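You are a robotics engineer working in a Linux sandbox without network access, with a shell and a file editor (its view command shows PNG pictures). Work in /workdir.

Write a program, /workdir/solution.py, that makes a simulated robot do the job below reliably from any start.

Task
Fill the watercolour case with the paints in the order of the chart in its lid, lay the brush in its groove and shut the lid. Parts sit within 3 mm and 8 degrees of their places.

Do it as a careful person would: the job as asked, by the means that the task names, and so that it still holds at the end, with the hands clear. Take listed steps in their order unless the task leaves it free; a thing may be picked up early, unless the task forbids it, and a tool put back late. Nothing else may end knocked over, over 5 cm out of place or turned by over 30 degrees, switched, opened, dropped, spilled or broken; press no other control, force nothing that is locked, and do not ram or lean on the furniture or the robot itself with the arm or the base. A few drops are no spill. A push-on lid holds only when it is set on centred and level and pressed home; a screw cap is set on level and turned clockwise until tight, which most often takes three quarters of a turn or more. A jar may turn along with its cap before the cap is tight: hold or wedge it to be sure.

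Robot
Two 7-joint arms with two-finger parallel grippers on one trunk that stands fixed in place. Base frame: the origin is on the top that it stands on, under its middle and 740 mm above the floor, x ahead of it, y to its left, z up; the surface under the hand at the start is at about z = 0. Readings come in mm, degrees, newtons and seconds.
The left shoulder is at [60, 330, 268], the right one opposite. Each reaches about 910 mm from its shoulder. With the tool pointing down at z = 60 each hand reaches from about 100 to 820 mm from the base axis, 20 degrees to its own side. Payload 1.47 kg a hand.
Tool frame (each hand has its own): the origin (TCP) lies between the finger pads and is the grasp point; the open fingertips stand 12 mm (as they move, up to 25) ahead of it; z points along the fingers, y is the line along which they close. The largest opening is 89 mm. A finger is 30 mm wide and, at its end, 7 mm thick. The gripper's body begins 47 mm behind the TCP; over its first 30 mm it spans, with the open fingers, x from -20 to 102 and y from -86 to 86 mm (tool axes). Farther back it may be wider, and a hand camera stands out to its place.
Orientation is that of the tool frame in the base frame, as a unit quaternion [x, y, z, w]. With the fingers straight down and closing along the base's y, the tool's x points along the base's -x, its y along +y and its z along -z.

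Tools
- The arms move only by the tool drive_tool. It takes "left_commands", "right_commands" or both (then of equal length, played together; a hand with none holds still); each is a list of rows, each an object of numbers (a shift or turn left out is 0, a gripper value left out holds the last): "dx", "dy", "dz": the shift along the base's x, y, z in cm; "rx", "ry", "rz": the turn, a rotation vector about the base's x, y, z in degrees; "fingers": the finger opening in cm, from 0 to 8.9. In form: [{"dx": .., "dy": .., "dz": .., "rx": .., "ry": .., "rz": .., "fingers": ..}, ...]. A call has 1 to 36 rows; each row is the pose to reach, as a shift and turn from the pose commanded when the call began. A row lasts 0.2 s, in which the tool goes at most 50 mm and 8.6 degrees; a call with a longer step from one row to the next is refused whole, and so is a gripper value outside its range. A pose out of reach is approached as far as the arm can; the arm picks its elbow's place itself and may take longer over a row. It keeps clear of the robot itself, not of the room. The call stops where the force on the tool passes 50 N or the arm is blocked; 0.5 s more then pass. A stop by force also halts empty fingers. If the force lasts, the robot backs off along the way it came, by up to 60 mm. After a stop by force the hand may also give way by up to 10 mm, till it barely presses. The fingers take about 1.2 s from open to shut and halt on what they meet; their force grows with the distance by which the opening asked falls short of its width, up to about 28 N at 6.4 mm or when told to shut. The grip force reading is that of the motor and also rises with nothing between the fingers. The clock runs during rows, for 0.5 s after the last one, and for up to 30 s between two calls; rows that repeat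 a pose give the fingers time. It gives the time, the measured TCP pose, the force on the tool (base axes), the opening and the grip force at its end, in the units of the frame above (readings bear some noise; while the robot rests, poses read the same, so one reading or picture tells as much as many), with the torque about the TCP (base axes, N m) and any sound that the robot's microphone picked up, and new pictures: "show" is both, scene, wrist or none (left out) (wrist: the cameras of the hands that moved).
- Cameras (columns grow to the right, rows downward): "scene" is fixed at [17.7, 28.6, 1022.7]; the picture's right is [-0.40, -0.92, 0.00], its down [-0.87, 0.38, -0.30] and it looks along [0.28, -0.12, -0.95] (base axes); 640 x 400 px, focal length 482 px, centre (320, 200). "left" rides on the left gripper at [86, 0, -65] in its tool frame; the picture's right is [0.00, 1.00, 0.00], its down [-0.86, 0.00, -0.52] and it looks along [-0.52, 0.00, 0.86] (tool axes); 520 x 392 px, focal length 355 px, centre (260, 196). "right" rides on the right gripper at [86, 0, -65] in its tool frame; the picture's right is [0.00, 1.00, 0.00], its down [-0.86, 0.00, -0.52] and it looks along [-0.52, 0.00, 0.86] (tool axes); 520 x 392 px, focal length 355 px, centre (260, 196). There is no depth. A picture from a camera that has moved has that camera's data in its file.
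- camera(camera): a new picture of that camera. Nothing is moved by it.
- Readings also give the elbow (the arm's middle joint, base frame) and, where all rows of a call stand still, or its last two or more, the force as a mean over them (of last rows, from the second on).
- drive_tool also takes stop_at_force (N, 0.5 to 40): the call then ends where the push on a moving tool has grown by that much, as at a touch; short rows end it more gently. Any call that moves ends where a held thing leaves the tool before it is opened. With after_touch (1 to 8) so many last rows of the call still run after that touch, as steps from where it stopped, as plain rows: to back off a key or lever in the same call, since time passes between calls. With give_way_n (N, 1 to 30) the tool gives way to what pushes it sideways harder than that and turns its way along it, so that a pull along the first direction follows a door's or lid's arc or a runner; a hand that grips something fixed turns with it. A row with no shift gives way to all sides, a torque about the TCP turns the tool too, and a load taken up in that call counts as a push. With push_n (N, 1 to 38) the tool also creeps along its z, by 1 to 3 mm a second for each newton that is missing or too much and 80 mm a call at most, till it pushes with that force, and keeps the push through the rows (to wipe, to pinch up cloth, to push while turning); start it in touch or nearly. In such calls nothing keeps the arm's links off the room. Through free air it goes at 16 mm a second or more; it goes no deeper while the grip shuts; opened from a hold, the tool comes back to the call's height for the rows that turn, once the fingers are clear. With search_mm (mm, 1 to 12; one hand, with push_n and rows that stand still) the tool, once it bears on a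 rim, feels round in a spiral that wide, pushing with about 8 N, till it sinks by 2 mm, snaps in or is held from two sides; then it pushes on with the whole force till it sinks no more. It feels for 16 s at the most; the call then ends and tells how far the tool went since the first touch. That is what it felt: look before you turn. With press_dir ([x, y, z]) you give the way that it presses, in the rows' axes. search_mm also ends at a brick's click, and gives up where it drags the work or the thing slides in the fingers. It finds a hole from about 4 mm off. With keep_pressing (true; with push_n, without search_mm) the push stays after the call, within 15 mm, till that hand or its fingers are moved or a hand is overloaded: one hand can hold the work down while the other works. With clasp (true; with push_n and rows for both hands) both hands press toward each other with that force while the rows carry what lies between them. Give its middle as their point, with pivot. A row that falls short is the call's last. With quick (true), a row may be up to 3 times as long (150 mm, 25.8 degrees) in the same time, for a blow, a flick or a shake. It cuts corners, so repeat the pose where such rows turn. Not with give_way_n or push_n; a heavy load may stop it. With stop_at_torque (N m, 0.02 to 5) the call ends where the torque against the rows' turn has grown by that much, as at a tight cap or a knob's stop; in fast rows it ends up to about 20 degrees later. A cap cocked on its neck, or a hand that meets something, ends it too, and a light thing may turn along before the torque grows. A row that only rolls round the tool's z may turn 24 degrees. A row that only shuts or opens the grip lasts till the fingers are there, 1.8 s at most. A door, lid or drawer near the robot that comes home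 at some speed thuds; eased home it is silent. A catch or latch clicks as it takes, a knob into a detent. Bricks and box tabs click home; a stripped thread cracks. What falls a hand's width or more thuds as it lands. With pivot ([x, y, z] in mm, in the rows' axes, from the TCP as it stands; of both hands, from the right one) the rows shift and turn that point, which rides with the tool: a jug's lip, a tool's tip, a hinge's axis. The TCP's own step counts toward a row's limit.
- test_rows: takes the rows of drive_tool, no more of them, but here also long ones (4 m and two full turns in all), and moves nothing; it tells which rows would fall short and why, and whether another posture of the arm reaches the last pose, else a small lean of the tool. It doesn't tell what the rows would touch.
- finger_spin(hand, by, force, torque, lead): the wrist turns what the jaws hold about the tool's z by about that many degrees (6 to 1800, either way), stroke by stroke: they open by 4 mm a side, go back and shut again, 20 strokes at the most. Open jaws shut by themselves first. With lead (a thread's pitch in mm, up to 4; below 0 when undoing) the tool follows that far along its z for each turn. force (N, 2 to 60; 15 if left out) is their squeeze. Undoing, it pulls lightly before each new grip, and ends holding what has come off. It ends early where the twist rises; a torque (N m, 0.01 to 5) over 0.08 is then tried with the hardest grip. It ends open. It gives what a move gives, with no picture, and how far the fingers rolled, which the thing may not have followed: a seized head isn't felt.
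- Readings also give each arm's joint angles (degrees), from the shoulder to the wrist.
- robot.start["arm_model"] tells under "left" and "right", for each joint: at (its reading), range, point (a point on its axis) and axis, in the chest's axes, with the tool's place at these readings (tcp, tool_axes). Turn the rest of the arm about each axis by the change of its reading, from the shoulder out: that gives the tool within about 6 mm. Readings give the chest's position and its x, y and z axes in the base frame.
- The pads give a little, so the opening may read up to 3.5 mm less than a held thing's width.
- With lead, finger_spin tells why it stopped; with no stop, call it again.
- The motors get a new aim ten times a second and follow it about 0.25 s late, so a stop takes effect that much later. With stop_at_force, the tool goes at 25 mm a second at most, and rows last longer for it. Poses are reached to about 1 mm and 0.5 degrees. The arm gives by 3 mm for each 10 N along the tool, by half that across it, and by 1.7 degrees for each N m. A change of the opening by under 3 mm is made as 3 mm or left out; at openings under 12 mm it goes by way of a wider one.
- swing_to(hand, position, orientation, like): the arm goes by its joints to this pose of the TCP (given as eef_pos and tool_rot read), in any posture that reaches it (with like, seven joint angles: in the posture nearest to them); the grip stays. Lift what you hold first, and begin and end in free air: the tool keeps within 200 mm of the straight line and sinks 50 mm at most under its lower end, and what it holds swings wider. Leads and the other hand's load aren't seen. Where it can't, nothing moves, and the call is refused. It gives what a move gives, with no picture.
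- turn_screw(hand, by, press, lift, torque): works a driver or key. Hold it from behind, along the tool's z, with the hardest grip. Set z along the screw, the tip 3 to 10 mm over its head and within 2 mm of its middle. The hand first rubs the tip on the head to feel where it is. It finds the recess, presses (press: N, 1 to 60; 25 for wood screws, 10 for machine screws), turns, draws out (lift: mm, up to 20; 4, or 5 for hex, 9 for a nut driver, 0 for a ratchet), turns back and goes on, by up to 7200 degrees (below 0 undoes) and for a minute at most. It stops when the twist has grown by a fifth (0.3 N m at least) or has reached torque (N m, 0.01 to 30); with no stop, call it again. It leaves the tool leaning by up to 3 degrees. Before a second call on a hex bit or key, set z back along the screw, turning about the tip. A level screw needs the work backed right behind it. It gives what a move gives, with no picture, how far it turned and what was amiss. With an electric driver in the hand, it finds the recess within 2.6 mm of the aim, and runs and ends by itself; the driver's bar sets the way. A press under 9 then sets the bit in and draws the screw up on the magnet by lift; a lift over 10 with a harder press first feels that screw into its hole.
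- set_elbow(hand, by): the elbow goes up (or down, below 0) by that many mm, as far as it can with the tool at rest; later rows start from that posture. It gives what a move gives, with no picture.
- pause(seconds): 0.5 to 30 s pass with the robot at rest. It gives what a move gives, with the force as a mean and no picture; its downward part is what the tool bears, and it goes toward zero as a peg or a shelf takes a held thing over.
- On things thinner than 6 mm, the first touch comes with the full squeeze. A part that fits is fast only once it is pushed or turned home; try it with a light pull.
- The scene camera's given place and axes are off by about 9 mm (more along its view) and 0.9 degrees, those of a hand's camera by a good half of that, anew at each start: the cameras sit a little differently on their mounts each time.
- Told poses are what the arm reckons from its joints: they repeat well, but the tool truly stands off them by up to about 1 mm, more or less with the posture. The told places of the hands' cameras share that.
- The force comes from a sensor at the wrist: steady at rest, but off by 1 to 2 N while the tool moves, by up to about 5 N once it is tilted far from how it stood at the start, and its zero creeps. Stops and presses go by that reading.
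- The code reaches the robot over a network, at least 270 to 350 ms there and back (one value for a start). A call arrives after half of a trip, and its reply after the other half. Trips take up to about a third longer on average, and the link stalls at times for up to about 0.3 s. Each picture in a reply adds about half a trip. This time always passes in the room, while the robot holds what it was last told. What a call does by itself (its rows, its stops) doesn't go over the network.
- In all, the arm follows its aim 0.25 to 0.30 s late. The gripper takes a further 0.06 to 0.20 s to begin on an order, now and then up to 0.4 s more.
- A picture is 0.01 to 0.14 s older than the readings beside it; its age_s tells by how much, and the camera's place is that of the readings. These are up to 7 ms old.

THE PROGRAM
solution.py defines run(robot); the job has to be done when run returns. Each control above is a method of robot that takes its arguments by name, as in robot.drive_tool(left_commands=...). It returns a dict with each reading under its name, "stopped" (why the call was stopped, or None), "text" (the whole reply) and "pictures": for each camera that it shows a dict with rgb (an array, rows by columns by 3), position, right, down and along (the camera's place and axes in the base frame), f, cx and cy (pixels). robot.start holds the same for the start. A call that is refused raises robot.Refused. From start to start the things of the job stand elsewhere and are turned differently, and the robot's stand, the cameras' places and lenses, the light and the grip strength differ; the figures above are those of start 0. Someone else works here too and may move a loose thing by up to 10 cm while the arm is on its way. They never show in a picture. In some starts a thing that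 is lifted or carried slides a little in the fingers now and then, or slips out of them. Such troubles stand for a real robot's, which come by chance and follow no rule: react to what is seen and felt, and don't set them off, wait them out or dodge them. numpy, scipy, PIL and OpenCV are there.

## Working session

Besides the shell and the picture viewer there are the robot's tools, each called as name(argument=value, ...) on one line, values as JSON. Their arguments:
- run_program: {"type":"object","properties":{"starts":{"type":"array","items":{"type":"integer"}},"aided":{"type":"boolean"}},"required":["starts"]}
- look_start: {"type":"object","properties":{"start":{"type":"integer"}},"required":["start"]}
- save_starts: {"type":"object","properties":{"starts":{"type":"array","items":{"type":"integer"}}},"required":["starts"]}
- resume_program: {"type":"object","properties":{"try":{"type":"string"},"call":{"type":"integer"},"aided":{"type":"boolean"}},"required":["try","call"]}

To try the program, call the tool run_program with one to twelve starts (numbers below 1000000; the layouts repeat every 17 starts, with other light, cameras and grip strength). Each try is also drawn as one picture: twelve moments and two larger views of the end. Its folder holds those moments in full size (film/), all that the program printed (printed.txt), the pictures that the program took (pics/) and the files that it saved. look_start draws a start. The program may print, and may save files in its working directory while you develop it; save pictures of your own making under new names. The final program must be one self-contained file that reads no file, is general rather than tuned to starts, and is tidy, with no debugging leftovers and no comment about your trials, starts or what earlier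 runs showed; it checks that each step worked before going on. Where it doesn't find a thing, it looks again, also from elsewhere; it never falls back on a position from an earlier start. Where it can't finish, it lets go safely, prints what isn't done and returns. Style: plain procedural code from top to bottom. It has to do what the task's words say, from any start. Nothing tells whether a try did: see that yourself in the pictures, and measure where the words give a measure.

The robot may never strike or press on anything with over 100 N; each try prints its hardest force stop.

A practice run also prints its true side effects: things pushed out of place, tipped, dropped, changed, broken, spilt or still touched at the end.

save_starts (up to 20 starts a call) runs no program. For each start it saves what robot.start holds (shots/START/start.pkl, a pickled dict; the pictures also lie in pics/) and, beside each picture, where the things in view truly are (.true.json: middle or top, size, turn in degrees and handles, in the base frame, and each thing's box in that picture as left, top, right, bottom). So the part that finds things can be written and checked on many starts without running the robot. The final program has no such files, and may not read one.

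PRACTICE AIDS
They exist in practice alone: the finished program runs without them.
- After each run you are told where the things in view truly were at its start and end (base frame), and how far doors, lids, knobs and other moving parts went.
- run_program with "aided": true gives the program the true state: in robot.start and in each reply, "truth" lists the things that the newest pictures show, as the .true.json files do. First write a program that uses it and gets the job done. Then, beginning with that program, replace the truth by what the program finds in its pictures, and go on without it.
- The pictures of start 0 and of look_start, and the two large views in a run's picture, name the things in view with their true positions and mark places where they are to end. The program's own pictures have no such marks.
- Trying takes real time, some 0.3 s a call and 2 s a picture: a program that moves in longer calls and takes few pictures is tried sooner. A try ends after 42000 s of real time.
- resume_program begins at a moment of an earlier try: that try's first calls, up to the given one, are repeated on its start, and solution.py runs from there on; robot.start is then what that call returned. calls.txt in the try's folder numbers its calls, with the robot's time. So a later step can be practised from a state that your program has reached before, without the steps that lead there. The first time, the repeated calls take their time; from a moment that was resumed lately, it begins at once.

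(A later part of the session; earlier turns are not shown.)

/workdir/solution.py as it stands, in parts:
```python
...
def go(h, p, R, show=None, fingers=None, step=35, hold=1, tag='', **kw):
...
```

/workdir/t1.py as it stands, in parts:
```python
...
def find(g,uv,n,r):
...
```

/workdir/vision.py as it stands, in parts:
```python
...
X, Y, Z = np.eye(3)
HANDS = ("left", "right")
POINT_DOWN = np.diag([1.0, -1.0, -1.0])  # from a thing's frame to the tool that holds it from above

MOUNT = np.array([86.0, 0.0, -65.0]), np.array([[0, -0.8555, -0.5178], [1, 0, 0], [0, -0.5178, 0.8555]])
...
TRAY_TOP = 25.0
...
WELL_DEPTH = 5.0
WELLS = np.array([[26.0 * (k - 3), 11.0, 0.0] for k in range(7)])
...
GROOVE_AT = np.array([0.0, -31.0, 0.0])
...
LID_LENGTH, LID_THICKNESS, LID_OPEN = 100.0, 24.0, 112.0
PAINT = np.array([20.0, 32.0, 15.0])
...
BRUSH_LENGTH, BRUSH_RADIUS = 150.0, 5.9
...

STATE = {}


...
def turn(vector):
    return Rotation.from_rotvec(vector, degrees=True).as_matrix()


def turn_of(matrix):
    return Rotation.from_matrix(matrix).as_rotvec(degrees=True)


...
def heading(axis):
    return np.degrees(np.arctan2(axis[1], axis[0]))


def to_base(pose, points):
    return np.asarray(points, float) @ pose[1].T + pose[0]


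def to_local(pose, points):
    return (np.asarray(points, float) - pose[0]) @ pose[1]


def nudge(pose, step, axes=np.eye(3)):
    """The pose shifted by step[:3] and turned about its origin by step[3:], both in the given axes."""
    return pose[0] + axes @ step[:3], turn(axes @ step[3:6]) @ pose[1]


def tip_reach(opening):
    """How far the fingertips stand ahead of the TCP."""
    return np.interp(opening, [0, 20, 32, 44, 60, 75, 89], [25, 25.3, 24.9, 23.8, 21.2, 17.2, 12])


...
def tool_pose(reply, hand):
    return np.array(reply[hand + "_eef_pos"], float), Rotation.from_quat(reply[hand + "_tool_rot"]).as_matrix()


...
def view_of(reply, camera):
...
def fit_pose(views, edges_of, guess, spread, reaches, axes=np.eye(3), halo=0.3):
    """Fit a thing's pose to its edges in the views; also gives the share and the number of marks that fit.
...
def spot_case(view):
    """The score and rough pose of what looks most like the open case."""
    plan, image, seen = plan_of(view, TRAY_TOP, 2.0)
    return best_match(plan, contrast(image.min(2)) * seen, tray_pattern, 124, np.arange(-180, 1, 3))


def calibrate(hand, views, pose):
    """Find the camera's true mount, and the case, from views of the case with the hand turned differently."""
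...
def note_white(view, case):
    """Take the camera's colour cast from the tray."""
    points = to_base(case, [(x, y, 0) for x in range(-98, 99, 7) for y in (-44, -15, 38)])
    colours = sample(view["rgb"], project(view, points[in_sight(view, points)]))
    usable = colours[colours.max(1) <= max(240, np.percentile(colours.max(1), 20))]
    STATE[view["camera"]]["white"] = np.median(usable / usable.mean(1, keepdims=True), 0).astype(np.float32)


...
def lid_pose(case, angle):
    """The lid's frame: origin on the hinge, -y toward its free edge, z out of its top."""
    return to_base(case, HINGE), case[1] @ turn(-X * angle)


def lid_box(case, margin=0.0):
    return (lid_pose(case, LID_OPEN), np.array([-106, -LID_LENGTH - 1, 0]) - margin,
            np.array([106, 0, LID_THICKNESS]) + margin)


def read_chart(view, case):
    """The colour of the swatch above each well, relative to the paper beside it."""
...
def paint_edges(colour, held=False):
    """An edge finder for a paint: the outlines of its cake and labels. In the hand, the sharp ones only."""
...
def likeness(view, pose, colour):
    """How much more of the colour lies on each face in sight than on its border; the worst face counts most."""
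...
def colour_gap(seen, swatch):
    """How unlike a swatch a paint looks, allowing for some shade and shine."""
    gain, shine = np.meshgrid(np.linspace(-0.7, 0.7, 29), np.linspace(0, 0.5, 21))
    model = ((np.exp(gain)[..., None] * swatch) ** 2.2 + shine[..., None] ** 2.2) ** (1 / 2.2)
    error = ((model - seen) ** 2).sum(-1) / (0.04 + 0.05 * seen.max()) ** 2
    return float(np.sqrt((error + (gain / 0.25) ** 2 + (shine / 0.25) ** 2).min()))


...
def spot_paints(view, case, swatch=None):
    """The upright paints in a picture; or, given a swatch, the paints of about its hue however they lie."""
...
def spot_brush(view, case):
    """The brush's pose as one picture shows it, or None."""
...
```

View /workdir/v/a.png

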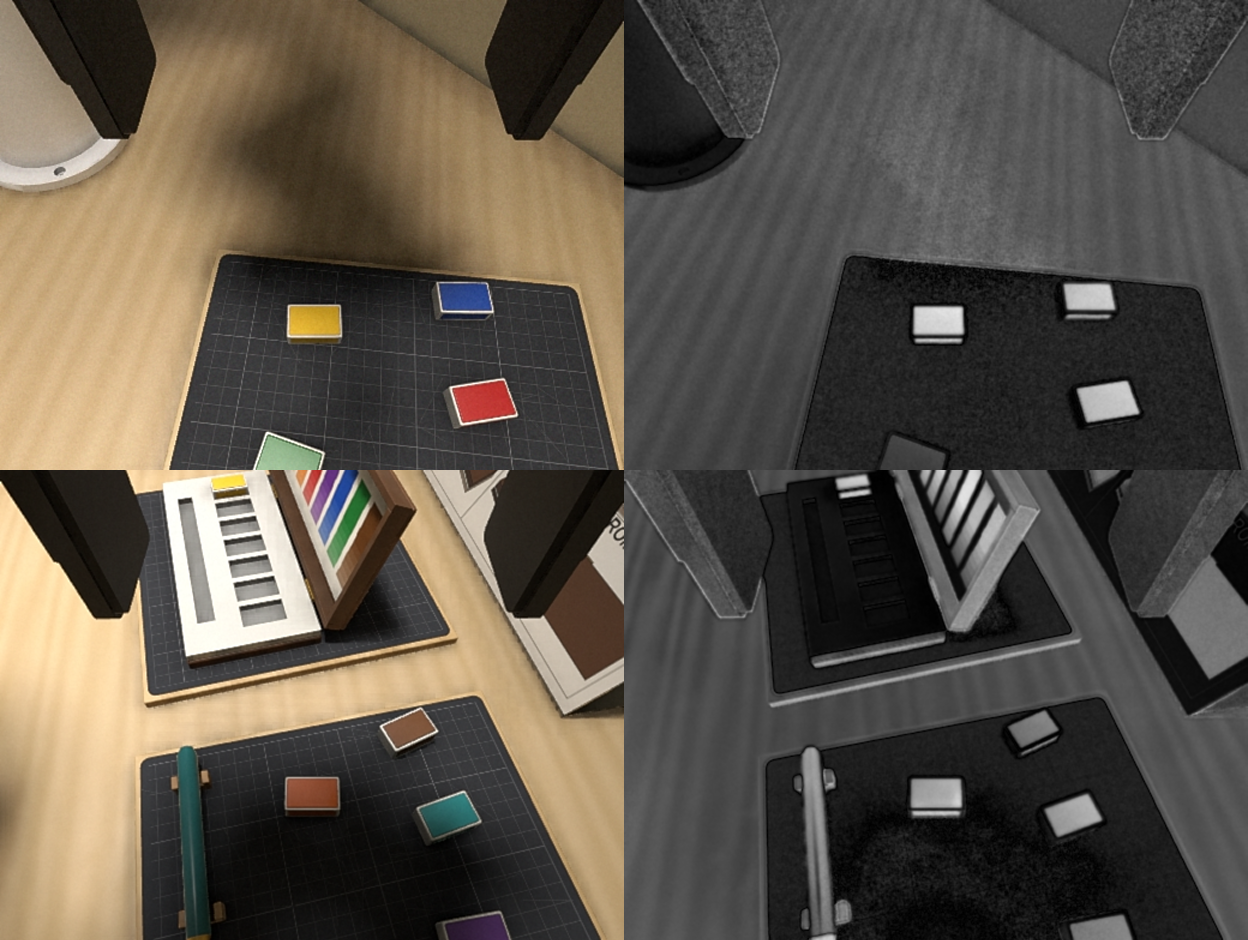

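```bash
cd /workdir; cat > job.py <<'EOF'


# ---------------------------------------------------------------- moving

def heading_and_lean(hand, axes):
    """A tool's heading, counted so that turning between two never crosses the wrist's stop, and its lean."""
    least = -245 if hand == "left" else -195
    angle = (heading(axes[:, 0]) - least) % 360 + least
    return angle, turn(-Z * angle) @ axes


def steps_through(hand, start, poses, stride):
    """Poses from start through the given ones, close enough together to be rows."""
    steps = []
    for goal in poses:
        (a, lean_a), (b, lean_b) = heading_and_lean(hand, start[1]), heading_and_lean(hand, goal[1])
        tilt = turn_of(lean_b @ lean_a.T)
        count = max(1, np.linalg.norm(goal[0] - start[0]) / stride, np.hypot(b - a, np.linalg.norm(tilt)) / 7)
        for f in np.linspace(0, 1, int(np.ceil(count)) + 1)[1:]:
            steps.append((start[0] + f * (goal[0] - start[0]), turn(Z * (a + f * (b - a))) @ turn(f * tilt) @ lean_a))
        start = goal
    return steps


def row_for(start, pose, opening=None):
    shift, spin = (pose[0] - start[0]) / 10, turn_of(pose[1] @ start[1].T)
    row = dict(zip(("dx", "dy", "dz", "rx", "ry", "rz"), map(float, np.r_[shift, spin])))
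    return row if opening is None else dict(row, fingers=float(opening) / 10)


def gap_between(a, b):
    return np.linalg.norm(a[0] - b[0]), np.linalg.norm(turn_of(a[1] @ b[1].T))


def raised(pose, by):
    return pose[0] + Z * by, pose[1]


def at_height(pose, z):
    return raised(pose, z - pose[0][2])


def tool_now(hand):
    return tool_pose(STATE["reply"], hand)


def opening_now(hand):
    return STATE["reply"][hand + "_width"]


def drive(hand, steps, openings, show=False, **options):
    """Play the steps as rows. True if the hand got to the last one."""
    todo = list(zip(steps, openings))
    while todo:
        start, count = STATE[hand]["aim"], 1
        while count < min(36, len(todo)) and gap_between(start, todo[count][0])[1] < 150:
            count += 1
        part, todo = todo[:count], todo[count:]
        if show and not todo:
            options["show"] = "wrist"
        rows = [row_for(start, pose, opening) for pose, opening in part]
        STATE["reply"] = reply = STATE["robot"].drive_tool(**{hand + "_commands": rows}, **options)
        goal, now = part[-1][0], tool_now(hand)
        distance, angle = gap_between(goal, now)
        if reply["stopped"] or distance > 4 or angle > 2.5:
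            STATE[hand]["aim"] = now
            return False
        free = np.linalg.norm(reply[hand + "_force"]) < 2
        STATE[hand]["aim"] = nudge(goal, 0.3 * free * np.r_[now[0] - goal[0], turn_of(now[1] @ goal[1].T)])
    return True


def move(hand, *poses, opening=None, stride=30.0, show=False, **options):
    steps = steps_through(hand, STATE[hand]["aim"], poses, stride)
    steps += steps[-1:] * show
    return drive(hand, steps, [opening] * len(steps), show, **options)


def feel_to(hand, pose, force, **options):
    """Go slowly toward a pose and stop at a touch. True if nothing was met."""
    return move(hand, pose, stride=options.pop("stride", 4.0), stop_at_force=force, **options)


def set_fingers(hand, opening, show=False):
    drive(hand, [STATE[hand]["aim"]], [opening], show)
    return opening_now(hand)


def hand_view(hand):
    """The picture that came with the last move, or else a new one."""
    reply = STATE["reply"]
    if hand not in (reply.get("pictures") or {}):
        reply = dict(reply, pictures=STATE["robot"].camera(camera=hand)["pictures"])
    return view_of(reply, hand)


def can_reach(hand, *poses):
    start = STATE[hand]["aim"]
    steps = steps_through(hand, start, poses, 45.0)
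    steps = steps[::-1][::len(steps) // 36 + 1][::-1]
    text = STATE["robot"].test_rows(**{hand + "_commands": [row_for(start, pose) for pose in steps]})["text"]
    log("test_rows", text)
    return "short" not in text.replace("falls short", "").replace("fall short", "")


def hand_points(opening):
    """Points on the outside of the fingers, their links, the gripper's body and the camera, in the tool frame."""
    half, tip = opening / 2, tip_reach(opening)
    blocks = [((-15, 0, 15), (-half - 8, 0, half + 8), (tip + 10, tip)),
              ((-15, 15), (-half - 15, half + 15), (tip - 15, tip - 35)),
              ((-12, 12), (-55 - 0.7 * half, 55 + 0.7 * half), (tip - 62, tip - 76)),
              ((-22, 10, 40), (-52, -26, 0, 26, 52), (-47, -75)),
              ((-40, 0, 40), (-50, 0, 50), (-105, -140, -200)),
              ((55, 70, 86, 102), (-17, 0, 17), (-47, -65, -85))]
    return np.array([(x, y, z) for xs, ys, zs in blocks for x in xs for y in ys for z in zs], float)


def clears_lid(poses, opening, margin=6.0):
    lid, low, high = lid_box(STATE["case"], margin)
    points = to_local(lid, np.concatenate([to_base(pose, hand_points(opening)) for pose in poses]))
    return not ((points > low) & (points < high)).all(1).any()


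def route(hand, goal, height, opening):
    """Waypoints to a pose: up, across at that height at least, and down; round or over the lid if it is in the way."""
    start, case = STATE[hand]["aim"], STATE["case"]
    height = max(height, min(start[0][2], goal[0][2]))

    def in_front(pose):
        x, y, z = to_local(case, pose[0])
        return to_base(case, (x, min(y, -5), z)), pose[1]

    for z, detour in ((height, False), (height, True), (max(height, 175), False)):
        a, b = at_height(start, max(z, start[0][2])), at_height(goal, max(z, goal[0][2]))
        way = [a, in_front(a), in_front(b), b] if detour else [a, b]
        if clears_lid(steps_through(hand, a, way[1:], 10.0), max(opening, opening_now(hand))):
            break
    way = [start] + way + [goal]
    return [b for a, b in zip(way, way[1:]) if b is goal or sum(gap_between(a, b)) > 1]


def travel(hand, goal, height=90.0, opening=None, show=False):
    """Go to a pose in free air, changing the arm's posture if need be. True if the hand got there."""
    STATE[hand]["parked"] = False
    if not STATE[OTHER[hand]]["parked"]:
        park(OTHER[hand])
    if move(hand, *route(hand, goal, height, opening or 0), opening=opening, show=show):
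        return True
    if STATE["reply"]["stopped"]:
        return False
    above = at_height(goal, max(goal[0][2], 230))
    move(hand, at_height(STATE[hand]["aim"], max(tool_now(hand)[0][2], 230)))
    try:
        STATE["reply"] = STATE["robot"].swing_to(hand=hand, position=above[0].tolist(), like=STATE[hand]["posture"],
                                                 orientation=Rotation.from_matrix(above[1]).as_quat().tolist())
    except STATE["robot"].Refused as refusal:
        log("swing refused", refusal)
        return False
    STATE[hand]["aim"] = tool_now(hand)
    return move(hand, goal, opening=opening, show=show)


def pointing_down(point, angle, lean=0.0):
    """A tool pose with the camera toward that heading; leaning lifts the camera, so it looks more steeply down."""
    return np.array(point, float), turn(Z * angle) @ turn(-Y * lean) @ POINT_DOWN


def park(hand):
    """Take a hand to its own side, out of the other's way."""
    STATE[hand]["parked"] = True
    spot = STATE["case"][0] + [30, 300 * SIDE[hand], 0]
    move(hand, *route(hand, at_height(pointing_down(spot, -90), 230), 150, 0))


def look_at(hand, point, angle=-180.0, distance=290.0, lean=12.0):
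    """A view with that point in its middle, or None if the hand cannot get there."""
    axes = pointing_down(point, angle, lean)[1]
    origin = point - distance * (axes @ MOUNT[1])[:, 2] - axes @ MOUNT[0]
    return hand_view(hand) if travel(hand, (origin, axes), 170, opening=89, show=True) else None


def hands_for(point):
    return HANDS if point[1] > STATE["case"][0][1] else HANDS[::-1]


def give_up(reason):
    raise RuntimeError(reason)


# ---------------------------------------------------------------- finding things

def search_case(hand):
    """Look for the case with the scene camera, then from above with a hand. Sets its rough pose."""
    score, pose = spot_case(view_of(STATE["robot"].camera(camera="scene"), "scene"))
    log("scene case", score, pose[0])
    spots = [pose[0]] if score > 0.4 else []
    spots += [np.array([x, y, TRAY_TOP]) for x in (330, 230) for y in (0, 200 * SIDE[hand], -200 * SIDE[hand])]
    for spot in spots:
        STATE["case"] = spot, turn(Z * -90)
        view = look_at(hand, spot, distance=380)
        score, pose = spot_case(view) if view else (0, None)
        log("hand case", score, pose and pose[0])
        if score > 0.55:
            STATE["case"] = fit_pose([view], case_edges, pose, [9, 9, 1e-3, 1e-3, 1e-3, 3], (5, 3))[0]
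            return
    give_up("the case was not found")


def study_case(hand):
    """View the case from several sides to calibrate the hand's camera; gives the view that faces the chart."""
    for _ in range(3):
        case, views = STATE["case"], []
        along = heading(case[1][:, 0])
        facing = max(along - 90, -180)
        for point, angle, lean in (((0, -60, 175), facing, 0), ((0, -20, 175), facing, 20),
                                   ((70, -10, 195), along, 0), ((20, -20, 120), along, 0)):
            if travel(hand, pointing_down(to_base(case, point), angle, lean), 170, opening=70, show=True):
                views.append(hand_view(hand))
        score, pose = spot_case(views[0]) if len(views) > 2 else (0, None)
        if score > 0.55 and gap_between(pose, case)[0] < 25:
            STATE[hand]["mount"] = MOUNT
            pose, _ = calibrate(hand, views, pose)
            shares = [fit_pose([view], case_edges, pose, [0.5, 0.5, 0.5, 0.1, 0.1, 0.2], (2,))[1] for view in views]
            log("calibrated", hand, pose[0], heading(pose[1][:, 0]), STATE[hand]["mount"][0], shares)
            if min(shares) > 0.6:
                STATE["case"], STATE[hand]["posture"] = pose, list(STATE["reply"][hand + "_joint angles"])
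                note_white(views[0], pose)
                return views[0]
        search_case(hand)
    give_up("the case could not be measured")


def track_case(view):
    """The case's pose in this view if it is about where it was, else None."""
    for reaches in ((4, 2), (14, 8, 4, 2)):
        pose, share, count = fit_pose([view], case_edges, STATE["case"], [5, 5, 1, 0.15, 0.15, 3], reaches)
        log("case fit", pose[0] - STATE["case"][0], share, count)
        if share > 0.6 and count > 40:
            STATE["case"] = np.r_[pose[0][:2], TRAY_TOP], turn(Z * heading(pose[1][:, 0]))
            return pose
    return None


def refind_case(hand):
    """Look at the case afresh from above; gives the view."""
    for _ in range(2):
        view = look_at(hand, STATE["case"][0], distance=270)
        if view and not track_case(view):
            score, pose = spot_case(view)
            STATE["case"] = pose if score > 0.45 else STATE["case"]
            view = view if track_case(view) else None
        if view:
            return view
        search_case(hand)
    give_up("the case was lost")


def lookouts(near):
    """Places to look at: about a point first, if one is given, then all round the case."""
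    middle = STATE["case"][0]
    grid = [middle + [x, y, 0] for x, ys in ((40, (255, -255)), (0, (0,)), (-90, (200, -200)), (130, (200, -200)),
                                             (20, (390, -390)), (-110, (0,))) for y in ys]
    if near is None:
        return grid
    return [np.r_[near[:2], TRAY_TOP]] + sorted(grid, key=lambda spot: np.linalg.norm(spot - near))


def views_round(near):
    for spot in lookouts(near):
        for hand, angle in [(hand, angle) for angle in (-180, -90) for hand in hands_for(spot)]:
            view = look_at(hand, spot, angle)
            if view:
                yield view
                break


def seated_in(pose, k, case):
    offset = to_local(case, pose[0]) - WELLS[k]
    return np.abs(offset[:2]).max() < 5 and offset[2] < 9


def is_loose(paint):
    return not any(seated_in(paint["pose"], k, STATE["case"]) for k in STATE["filled"])


def survey(chart):
    """Where the paint for each swatch lies (None where none was seen), and where the brush lies."""
    paints, brush = [], None
    for count, view in enumerate(views_round(None), 1):
        for paint in spot_paints(view, STATE["case"]):
            twins = [p for p in paints if np.linalg.norm((p["pose"][0] - paint["pose"][0])[:2]) < 16]
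            if all(p["worth"] < paint["worth"] for p in twins):
                paints = [p for p in paints if all(p is not t for t in twins)] + [paint]
        brush = brush or spot_brush(view, STATE["case"])
        gaps = np.array([[colour_gap(p["colour"], swatch) for p in paints] for swatch in chart]).reshape(len(chart), -1)
        places = [None] * len(chart)
        for k, j in zip(*linear_sum_assignment(np.minimum(gaps, MATCH + 1))):
            places[k] = paints[j]["pose"] if gaps[k, j] < MATCH else None
        log("survey", [(p["pose"][0].round(), p["colour"].round(2)) for p in paints], "\n", gaps.round(1), brush)
        if count >= 2 and (all(places) or count >= 3):
            break
    return places, brush


def paint_in(view, k):
    """The pose of the loose paint in this view that goes with swatch k, or None."""
    chart, best = STATE["chart"], None
    for paint in filter(is_loose, spot_paints(view, STATE["case"], chart[k])):
        gaps = [colour_gap(paint["colour"], swatch) for swatch in chart]
        log("seen", k, paint["pose"][0], paint["pose"][1][2], paint["colour"], np.round(gaps, 1), paint["worth"])
        if gaps[k] < MATCH and gaps[k] < min(gaps) + 0.5 and (best is None or gaps[k] < best[0]):
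            best = gaps[k], paint["pose"]
    return best and best[1]


def hunt(find, near, what):
    """Look round until find(view) gives a pose."""
    for view in views_round(near):
        pose = find(view)
        if pose:
            return pose
    give_up(what + " was not found")


# ---------------------------------------------------------------- the paints into their wells

def compose(a, b):
    return to_base(a, b[0]), a[1] @ b[1]


def relative(a, b):
    """Pose b in the frame of pose a."""
    return to_local(a, b[0]), a[1].T @ b[1]


def tool_for(pose, grip):
    """Where the tool must be for a thing that it holds at grip to be at pose."""
    axes = pose[1] @ grip[1].T
    return pose[0] - axes @ grip[0], axes


def holds(hand, width):
    return abs(opening_now(hand) - width) < 3 and STATE["reply"][hand + "_grip_force"] > 8


def grasp_headings(pose):
    """The two headings of the tool that close its fingers along a paint, the handier one first."""
    angle = (heading(pose[1][:, 1]) + 90) % 180 - 180
    return angle, angle + 180


def pick_paint(k, pose):
    """Take the paint for swatch k by its ends. Gives the hand and grip, or None and where it was last seen."""
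    swatch = STATE["chart"][k]
    for hand, angle in [(hand, angle) for angle in grasp_headings(pose) for hand in hands_for(pose[0])]:
        grasp = pointing_down(pose[0] + Z * PAINT_GRIP, angle)
        first = raised(compose(grasp, (-X * 40, np.eye(3))), 85)
        if clears_lid([grasp, raised(grasp, 30)], 44, 3) and travel(hand, first, 110, opening=60, show=True):
            break
    else:
        give_up("a paint lies out of reach")
    views = [hand_view(hand)]
    seen = paint_in(views[0], k)
    if not seen or np.linalg.norm((seen[0] - pose[0])[:2]) > 15:
        return None, seen
    angle += (grasp_headings(seen)[0] - angle + 90) % 180 - 90
    move(hand, pointing_down(seen[0] + Z * (PAINT_GRIP + 32), angle), opening=44, show=True)
    views.append(hand_view(hand))
    pose, share, _ = fit_pose(views, paint_edges(swatch), seen, [5, 5, 5, 0.5, 0.5, 3], (6, 3, 2))
    log("pick fit", pose[0], heading(pose[1][:, 0]), share, likeness(views[1], pose, swatch))
    if share < 0.6 or likeness(views[1], pose, swatch) < 0.06:
        return None, paint_in(views[1], k)
    angle += (grasp_headings(pose)[0] - angle + 90) % 180 - 90
    grasp = pointing_down(pose[0] + Z * PAINT_GRIP, angle)
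    move(hand, raised(grasp, 14))
    if feel_to(hand, grasp, 5) or tool_now(hand)[0][2] < grasp[0][2] + 3:
        set_fingers(hand, 24, show=True)
        if holds(hand, PAINT[1]):
            view = hand_view(hand)
            return hand, (np.array([0, 0, view["tool"][0][2] - pose[0][2]]), POINT_DOWN)
        set_fingers(hand, 44)
    move(hand, raised(STATE[hand]["aim"], 40))
    return None, None


def measure_grip(view, swatch, grip):
    """Where the held paint sits between the fingers; it may have slid or swung since it was taken."""
    tool = view["tool"]
    for slides, swings in (([0], [0]), (np.arange(-8, 8.1, 2), np.arange(-40, 41, 10))):
        guesses = [compose(tool, nudge(grip, np.array([x, 0, z, 0, swing, 0])))
                   for x in slides for z in slides for swing in swings]
        for guess in sorted(guesses, key=lambda pose: -likeness(view, pose, swatch))[:3]:
            pose, share, count = fit_pose([view], paint_edges(swatch, held=True), guess, [3, 1, 3, 0.2, 8, 0.3],
                                          (5, 3, 2), tool[1], halo=0.05)
            g = relative(tool, pose)
            log("grip", g[0], turn_of(g[1] @ POINT_DOWN), share, count)
            if share > 0.8 and count > 45:
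                return g
    return None


def place_paint(hand, k, grip):
    """Set the held paint into well k and let go. False if it got lost on the way."""
    swatch, case = STATE["chart"][k], STATE["case"]
    seat = WELLS[k] + Z * (PAINT[2] / 2 - WELL_DEPTH), np.eye(3)
    over = raised(tool_for(compose(case, seat), grip), 16)
    if not travel(hand, over, 82, show=True) or not holds(hand, PAINT[1]):
        return False
    view = hand_view(hand)
    case, grip = track_case(view), measure_grip(view, swatch, grip)
    target = tool_for(compose((case[0], STATE["case"][1]), seat), grip)
    for off in EXPERIMENT.get(k, []) + [(0, 0, 6)]:
        t = target[0] + case[1] @ [off[0], off[1], 0], target[1]
        move(hand, raised(t, 8))
        e0 = to_local((t[0], case[1]), tool_now(hand)[0])
        feel_to(hand, raised(t, -3), off[2], stride=1.5)
        log("INSERT", k, off, "before", e0, "after", to_local((t[0], case[1]), tool_now(hand)[0]), STATE["reply"][hand + "_force"])
        if off != (0, 0, 6):
            move(hand, raised(t, 8))
    set_fingers(hand, 38)
    move(hand, raised(STATE[hand]["aim"], 45), show=True)
    view = hand_view(hand)
    STATE["filled"].append(k)
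    case = track_case(view)
    pose, share, count = fit_pose([view], paint_edges(swatch, held=True), compose(case, seat), [3, 3, 1, 3, 3, 3], (4, 2), halo=0.05)
    log("placed", relative(compose(case, seat), pose)[0], turn_of(relative(compose(case, seat), pose)[1]), share, count)
    return True


def fill_well(k, pose):
    near = None
    for _ in range(10):
        pose = pose or hunt(lambda view: paint_in(view, k), near, "paint %d" % (k + 1))
        near = pose[0]
        hand, result = pick_paint(k, pose)
        pose = None if hand else result
        if hand:
            if place_paint(hand, k, result):
                return
            near = tool_now(hand)[0]
    give_up("paint %d could not be set in" % (k + 1))


# ---------------------------------------------------------------- the brush into its groove

def brush_grip_at(depth):
    return np.array([-BRUSH_HOLD_X, 0, depth]), POINT_DOWN


def pick_brush(pose):
    """Take the brush by its handle. Gives the hand and grip, or None and where it was last seen."""
    def grasp_of(pose):
        level = pose[0], turn(Z * heading(pose[1][:, 0]))
        return pointing_down(to_base(pose, X * BRUSH_HOLD_X) + Z * BRUSH_GRIP, heading(level[1][:, 0]))

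    for hand in hands_for(pose[0]):
        first = raised(compose(grasp_of(pose), (np.array([25.0, 35, 0]), np.eye(3))), 100)
        if travel(hand, first, 110, opening=70, show=True):
            break
    else:
        give_up("the brush lies out of reach")
    views = [hand_view(hand)]
    seen = spot_brush(views[0], STATE["case"])
    if not seen or np.linalg.norm((seen[0] - pose[0])[:2]) > 15:
        return None, seen
    move(hand, raised(compose(grasp_of(seen), (np.array([10.0, -15, 0]), np.eye(3))), 45), opening=60, show=True)
    views.append(hand_view(hand))
    pose, share, count = fit_pose(views, brush_edges, seen, [5, 5, 8, 1e-3, 4, 3], (8, 4, 2), seen[1], halo=1.0)
    log("brush fit", pose[0], heading(pose[1][:, 0]), pose[1][2, 0] * 57.3, share, count)
    if share < 0.5:
        return None, None
    grasp = grasp_of(pose)
    move(hand, raised(grasp, 16), opening=26)
    if feel_to(hand, grasp, 5) or tool_now(hand)[0][2] < grasp[0][2] + 2:
        set_fingers(hand, 0)
        if holds(hand, 2 * BRUSH_RADIUS):
            origin, axes = relative(tool_now(hand), pose)
            return hand, (origin * [1, 0, 1], turn(Y * turn_of(axes @ POINT_DOWN)[1]) @ POINT_DOWN)
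        set_fingers(hand, 26)
    move(hand, raised(STATE[hand]["aim"], 40))
    return None, None


def place_brush(hand, grip):
    seat = GROOVE_AT + Z * (BRUSH_RADIUS - WELL_DEPTH), np.eye(3)
    over = raised(tool_for(compose(STATE["case"], seat), grip), 20)
    if not travel(hand, over, 85, show=True) or not holds(hand, 2 * BRUSH_RADIUS):
        return False
    view = hand_view(hand)
    case = track_case(view)
    pose, share, count = fit_pose([view], brush_edges, compose(view["tool"], grip), [5, 0.5, 1, 1e-3, 2, 0.3], (12, 6, 3, 2), view["tool"][1], halo=1.0)
    log("brush grip", grip[0], turn_of(grip[1] @ POINT_DOWN), relative(view["tool"], pose)[0], turn_of(relative(view["tool"], pose)[1] @ POINT_DOWN), share, count)
    grip = relative(view["tool"], pose)
    target = tool_for(compose((case[0], STATE["case"][1]), seat), grip)
    move(hand, raised(target, 10))
    feel_to(hand, target, 3, stride=1.5)
    log("brush in", tool_now(hand)[0] - target[0])
    move(hand, raised(STATE[hand]["aim"], 0.7))
    set_fingers(hand, 19)
    move(hand, raised(STATE[hand]["aim"], 45))
    STATE["brush_laid"] = True
    return True


def lay_brush(pose):
    near = None
    for _ in range(8):
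        pose = pose or hunt(lambda view: spot_brush(view, STATE["case"]), near, "the brush")
        near = pose[0]
        hand, result = pick_brush(pose)
        pose = None if hand else result
        if hand:
            if place_brush(hand, result):
                return
            near = tool_now(hand)[0]
    give_up("the brush could not be laid in")


# ---------------------------------------------------------------- the lid

def astride_lid(case, angle):
    """The tool pose and opening with one finger under the lid's free edge and the other loosely behind it."""
    lean = np.clip(90 - angle, -15, 35)
    slant = np.radians(abs(90 - angle - lean))
    opening = LID_THICKNESS / np.cos(slant) + 12 * np.tan(slant) + 9
    axes = case[1] @ turn(X * lean) @ POINT_DOWN
    edge = to_base(lid_pose(case, angle), (0, -LID_LENGTH - 1, 0))
    slack, depth = np.interp(angle, [40, 90], [0.5, 4]), np.interp(angle, [10, 60], [10, 14])
    return (edge - axes @ [0, opening / 2 - slack, tip_reach(opening) - depth], axes), opening


def shut_lid(hand):
    case = STATE["case"]
    arc = [astride_lid(case, angle) for angle in np.linspace(LID_OPEN, 9, 34)]
    start = arc[0][0]
    travel(hand, compose(start, (-Z * 35, np.eye(3))), 170, opening=arc[0][1] + 10, show=True)
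    log("reach", can_reach(hand, *[a[0] for a in arc[::4]]))
    log("lid on", feel_to(hand, start, 4, opening=arc[0][1] + 6))
    for i in range(0, 34, 6):
        log("arc", drive(hand, [a[0] for a in arc[i:i + 6]], [a[1] for a in arc[i:i + 6]], show=True), STATE["reply"][hand + "_force"])
    away = compose(arc[-1][0], (Y * 10, np.eye(3)))
    move(hand, away, stride=1.5, show=True)
    move(hand, compose(away, (-Z * 40, np.eye(3))), show=True)
    top = pointing_down(to_base(case, (0, -35, LID_THICKNESS + tip_reach(20))), heading(case[1][:, 0]))
    move(hand, raised(STATE[hand]["aim"], 25), raised(top, 25), raised(top, 10), opening=20)
    feel_to(hand, raised(top, -5), 6, stride=2)
    log("lid top", tool_now(hand)[0] - top[0])
    move(hand, raised(top, 60), show=True)


# ---------------------------------------------------------------- the job

def run(robot):
    STATE.clear()
    STATE.update(robot=robot, reply=robot.start, filled=[], brush_laid=False)
    for hand in HANDS:
        STATE[hand] = {"mount": MOUNT, "white": np.ones(3, np.float32), "aim": tool_now(hand), "parked": True,
                       "posture": list(robot.start[hand + "_joint angles"])}
    try:
        search_case("left")
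        charts = [read_chart(study_case(hand), STATE["case"]) for hand in HANDS]
        STATE["chart"] = np.mean(charts, 0)
        log("chart", STATE["chart"].T)
        places, brush = survey(STATE["chart"])
        for k, pose in enumerate(places):
            fill_well(k, pose)
        lay_brush(brush)
        refind_case("right")
        shut_lid("right")
    except RuntimeError as trouble:
        print("Not done:", trouble)
    for hand in HANDS:
        park(hand)
EOF
python3 - <<'EOF'
s=open('/workdir/vision.py').read()
s=s.replace('''HANDS = ("left", "right")
''','''HANDS = ("left", "right")
OTHER, SIDE = dict(zip(HANDS, HANDS[::-1])), dict(zip(HANDS, (1, -1)))
''').replace('''
STATE = {}''','''
PAINT_GRIP, BRUSH_GRIP = 24.0, 21.5  # how far the TCP stands above the middle of what it holds
BRUSH_HOLD_X = -14.0
MATCH = 3.0  # the largest colour_gap at which a paint can be a swatch's

STATE = {}''')
open('/workdir/vision.py','w').write(s)
EOF
cat > devtail.py <<'EOF'


# ---- development wrapper
import pickle, traceback
np.set_printoptions(precision=2, suppress=True, linewidth=200)
_LOG = []
_LINES = []
def log(*a):
    _LINES.append("%6.1f " % STATE["reply"]["t"] + " ".join("%.2f" % x if isinstance(x, (float, np.floating)) else str(np.round(x, 2)) if isinstance(x, list) and x and isinstance(x[0], float) else str(x) for x in a))
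class _Spy:
    def __init__(s, r): s.r = r; s.start = r.start; s.Refused = r.Refused; s.n = 0
    def __getattr__(s, name):
        def f(**kw):
            out = getattr(s.r, name)(**kw); s.n += 1
            if name != "test_rows":
                extra = [l[:170] for l in out["text"].split("\n") if l and not l.startswith(("left_", "right_", "chest", "t:")) and "joints allow" not in l and "changed by as much" not in l]
                if extra: log("   ! call", s.n, name, extra)
            if out.get("pictures"):
                keep = {k: v for k, v in out.items() if k != "text"}
                for k, v in STATE["reply"].items():
                    if k != "text": keep.setdefault(k, v)
                _LOG.append(dict(n=s.n, st=keep, case=STATE.get("case"), filled=list(STATE["filled"]), brush_laid=STATE["brush_laid"], cal={h: dict(STATE[h]) for h in HANDS}, chart=STATE.get("chart")))
                t = [(x["name"].split()[0 if "paint" in x["name"] else -1], x["centre"], x.get("yaw", x.get("now")), x.get("tilt")) for x in out.get("truth", []) if "board" not in x["name"] and "leaflet" not in x["name"]]
                moved = [x for x in t if _SEEN.get(x[0]) != x]
                _SEEN.update({x[0]: x for x in t})
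                log("   pic", len(_LOG) - 1, "call", s.n, list(out["pictures"]), moved or "")
            return out
        return f
_SEEN = {}
_run = run
def run(robot):
    try:
        _run(_Spy(robot))
    except Exception:
        _LINES.append(traceback.format_exc()); print(traceback.format_exc()[-600:])
    open("log.txt", "w").write("\n".join(_LINES) + "\n")
    pickle.dump(_LOG, open("log.pkl", "wb"))
EOF
cat > exp.py <<'EOF'
EXPERIMENT = {0: [(0.6,0,3),(1.0,0,3),(1.5,0,3),(1.0,0,8),(1.5,0,8),(2,0,8)], 1: [(-0.6,0,3),(-1.0,0,3),(-1.5,0,3),(-1.0,0,8),(-1.5,0,8),(-2,0,8)],
 2: [(0,0.6,3),(0,1,3),(0,1.5,3),(0,1,8),(0,1.5,8),(0,2,8)], 3: [(0,-0.6,3),(0,-1,3),(0,-1.5,3),(0,-1,8),(0,-1.5,8),(0,-2,8)]}
EOF
cat vision.py job.py exp.py devtail.py > solution.py; python3 -c "import solution"
```

```text
(no output)
```

run_program(starts=[1], aided=true)

```text
start 1: the program ran to its end; ended at 381 s after 191 calls; force stops 0; side effects: none; picture: runs/005_start1/film.png
truly, at the start (base frame, mm): watercolour case middle [305.0, -115.0, 17.0], turned -83.0 degrees; orange paint block middle [326.0, -314.0, 17.0], turned -102.0 degrees; red paint block middle [391.0, 153.0, 17.0], turned -75.0 degrees; purple paint block middle [391.0, -405.0, 17.0], turned -93.0 degrees; blue paint block middle [385.0, 213.0, 17.0], turned -84.0 degrees; brown paint block middle [396.0, -285.0, 17.0], turned -76.0 degrees; travel brush middle [256.0, -344.0, 23.0], turned -91.0 degrees; watercolour case lid middle [385.0, -106.0, 68.0], turned to 112.0 degrees (shut 0.0, open 112.0); leaflet middle [607.0, -99.0, 133.0], turned -90.0 degrees; black craft board middle [340.0, -111.0, 5.0], turned -83.0 degrees; pink paint block middle [386.0, 94.0,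 17.0], turned -92.0 degrees; teal paint block middle [400.0, -343.0, 17.0], turned -83.0 degrees; black craft board middle [341.0, -344.0, 11.0], turned -90.0 degrees; black craft board middle [346.0, 153.0, 5.0], turned -89.0 degrees
truly, at the end (base frame, mm): watercolour case middle [303.0, -116.0, 17.0], turned -83.0 degrees; yellow paint block middle [306.0, -37.0, 27.0], turned -82.0 degrees; orange paint block middle [309.0, -63.0, 27.0], turned -83.0 degrees; red paint block middle [311.0, -88.0, 27.0], turned -83.0 degrees; purple paint block middle [315.0, -115.0, 27.0], turned -83.0 degrees; blue paint block middle [317.0, -141.0, 27.0], turned -84.0 degrees; green paint block middle [320.0, -166.0, 27.0], turned -83.0 degrees; black craft board middle [346.0, 153.0, 5.0], turned -89.0 degrees; teal paint block middle [400.0, -343.0, 17.0], turned -83.0 degrees; black craft board middle [341.0, -344.0, 11.0], turned -90.0 degrees; watercolour case lid middle [303.0, -116.0, 37.0], turned to -0.0 degrees (shut 0.0, open 112.0); black craft board middle [340.0, -111.0, 5.0], turned -83.0 degrees; leaflet middle [607.0, -99.0, 133.0], turned -90.0 degrees
truly, parts that move: watercolour case lid turns from 0 (shut) to 112 (open) degrees: 112 at the start, -0 to 112 on the way, -0 at the end
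```

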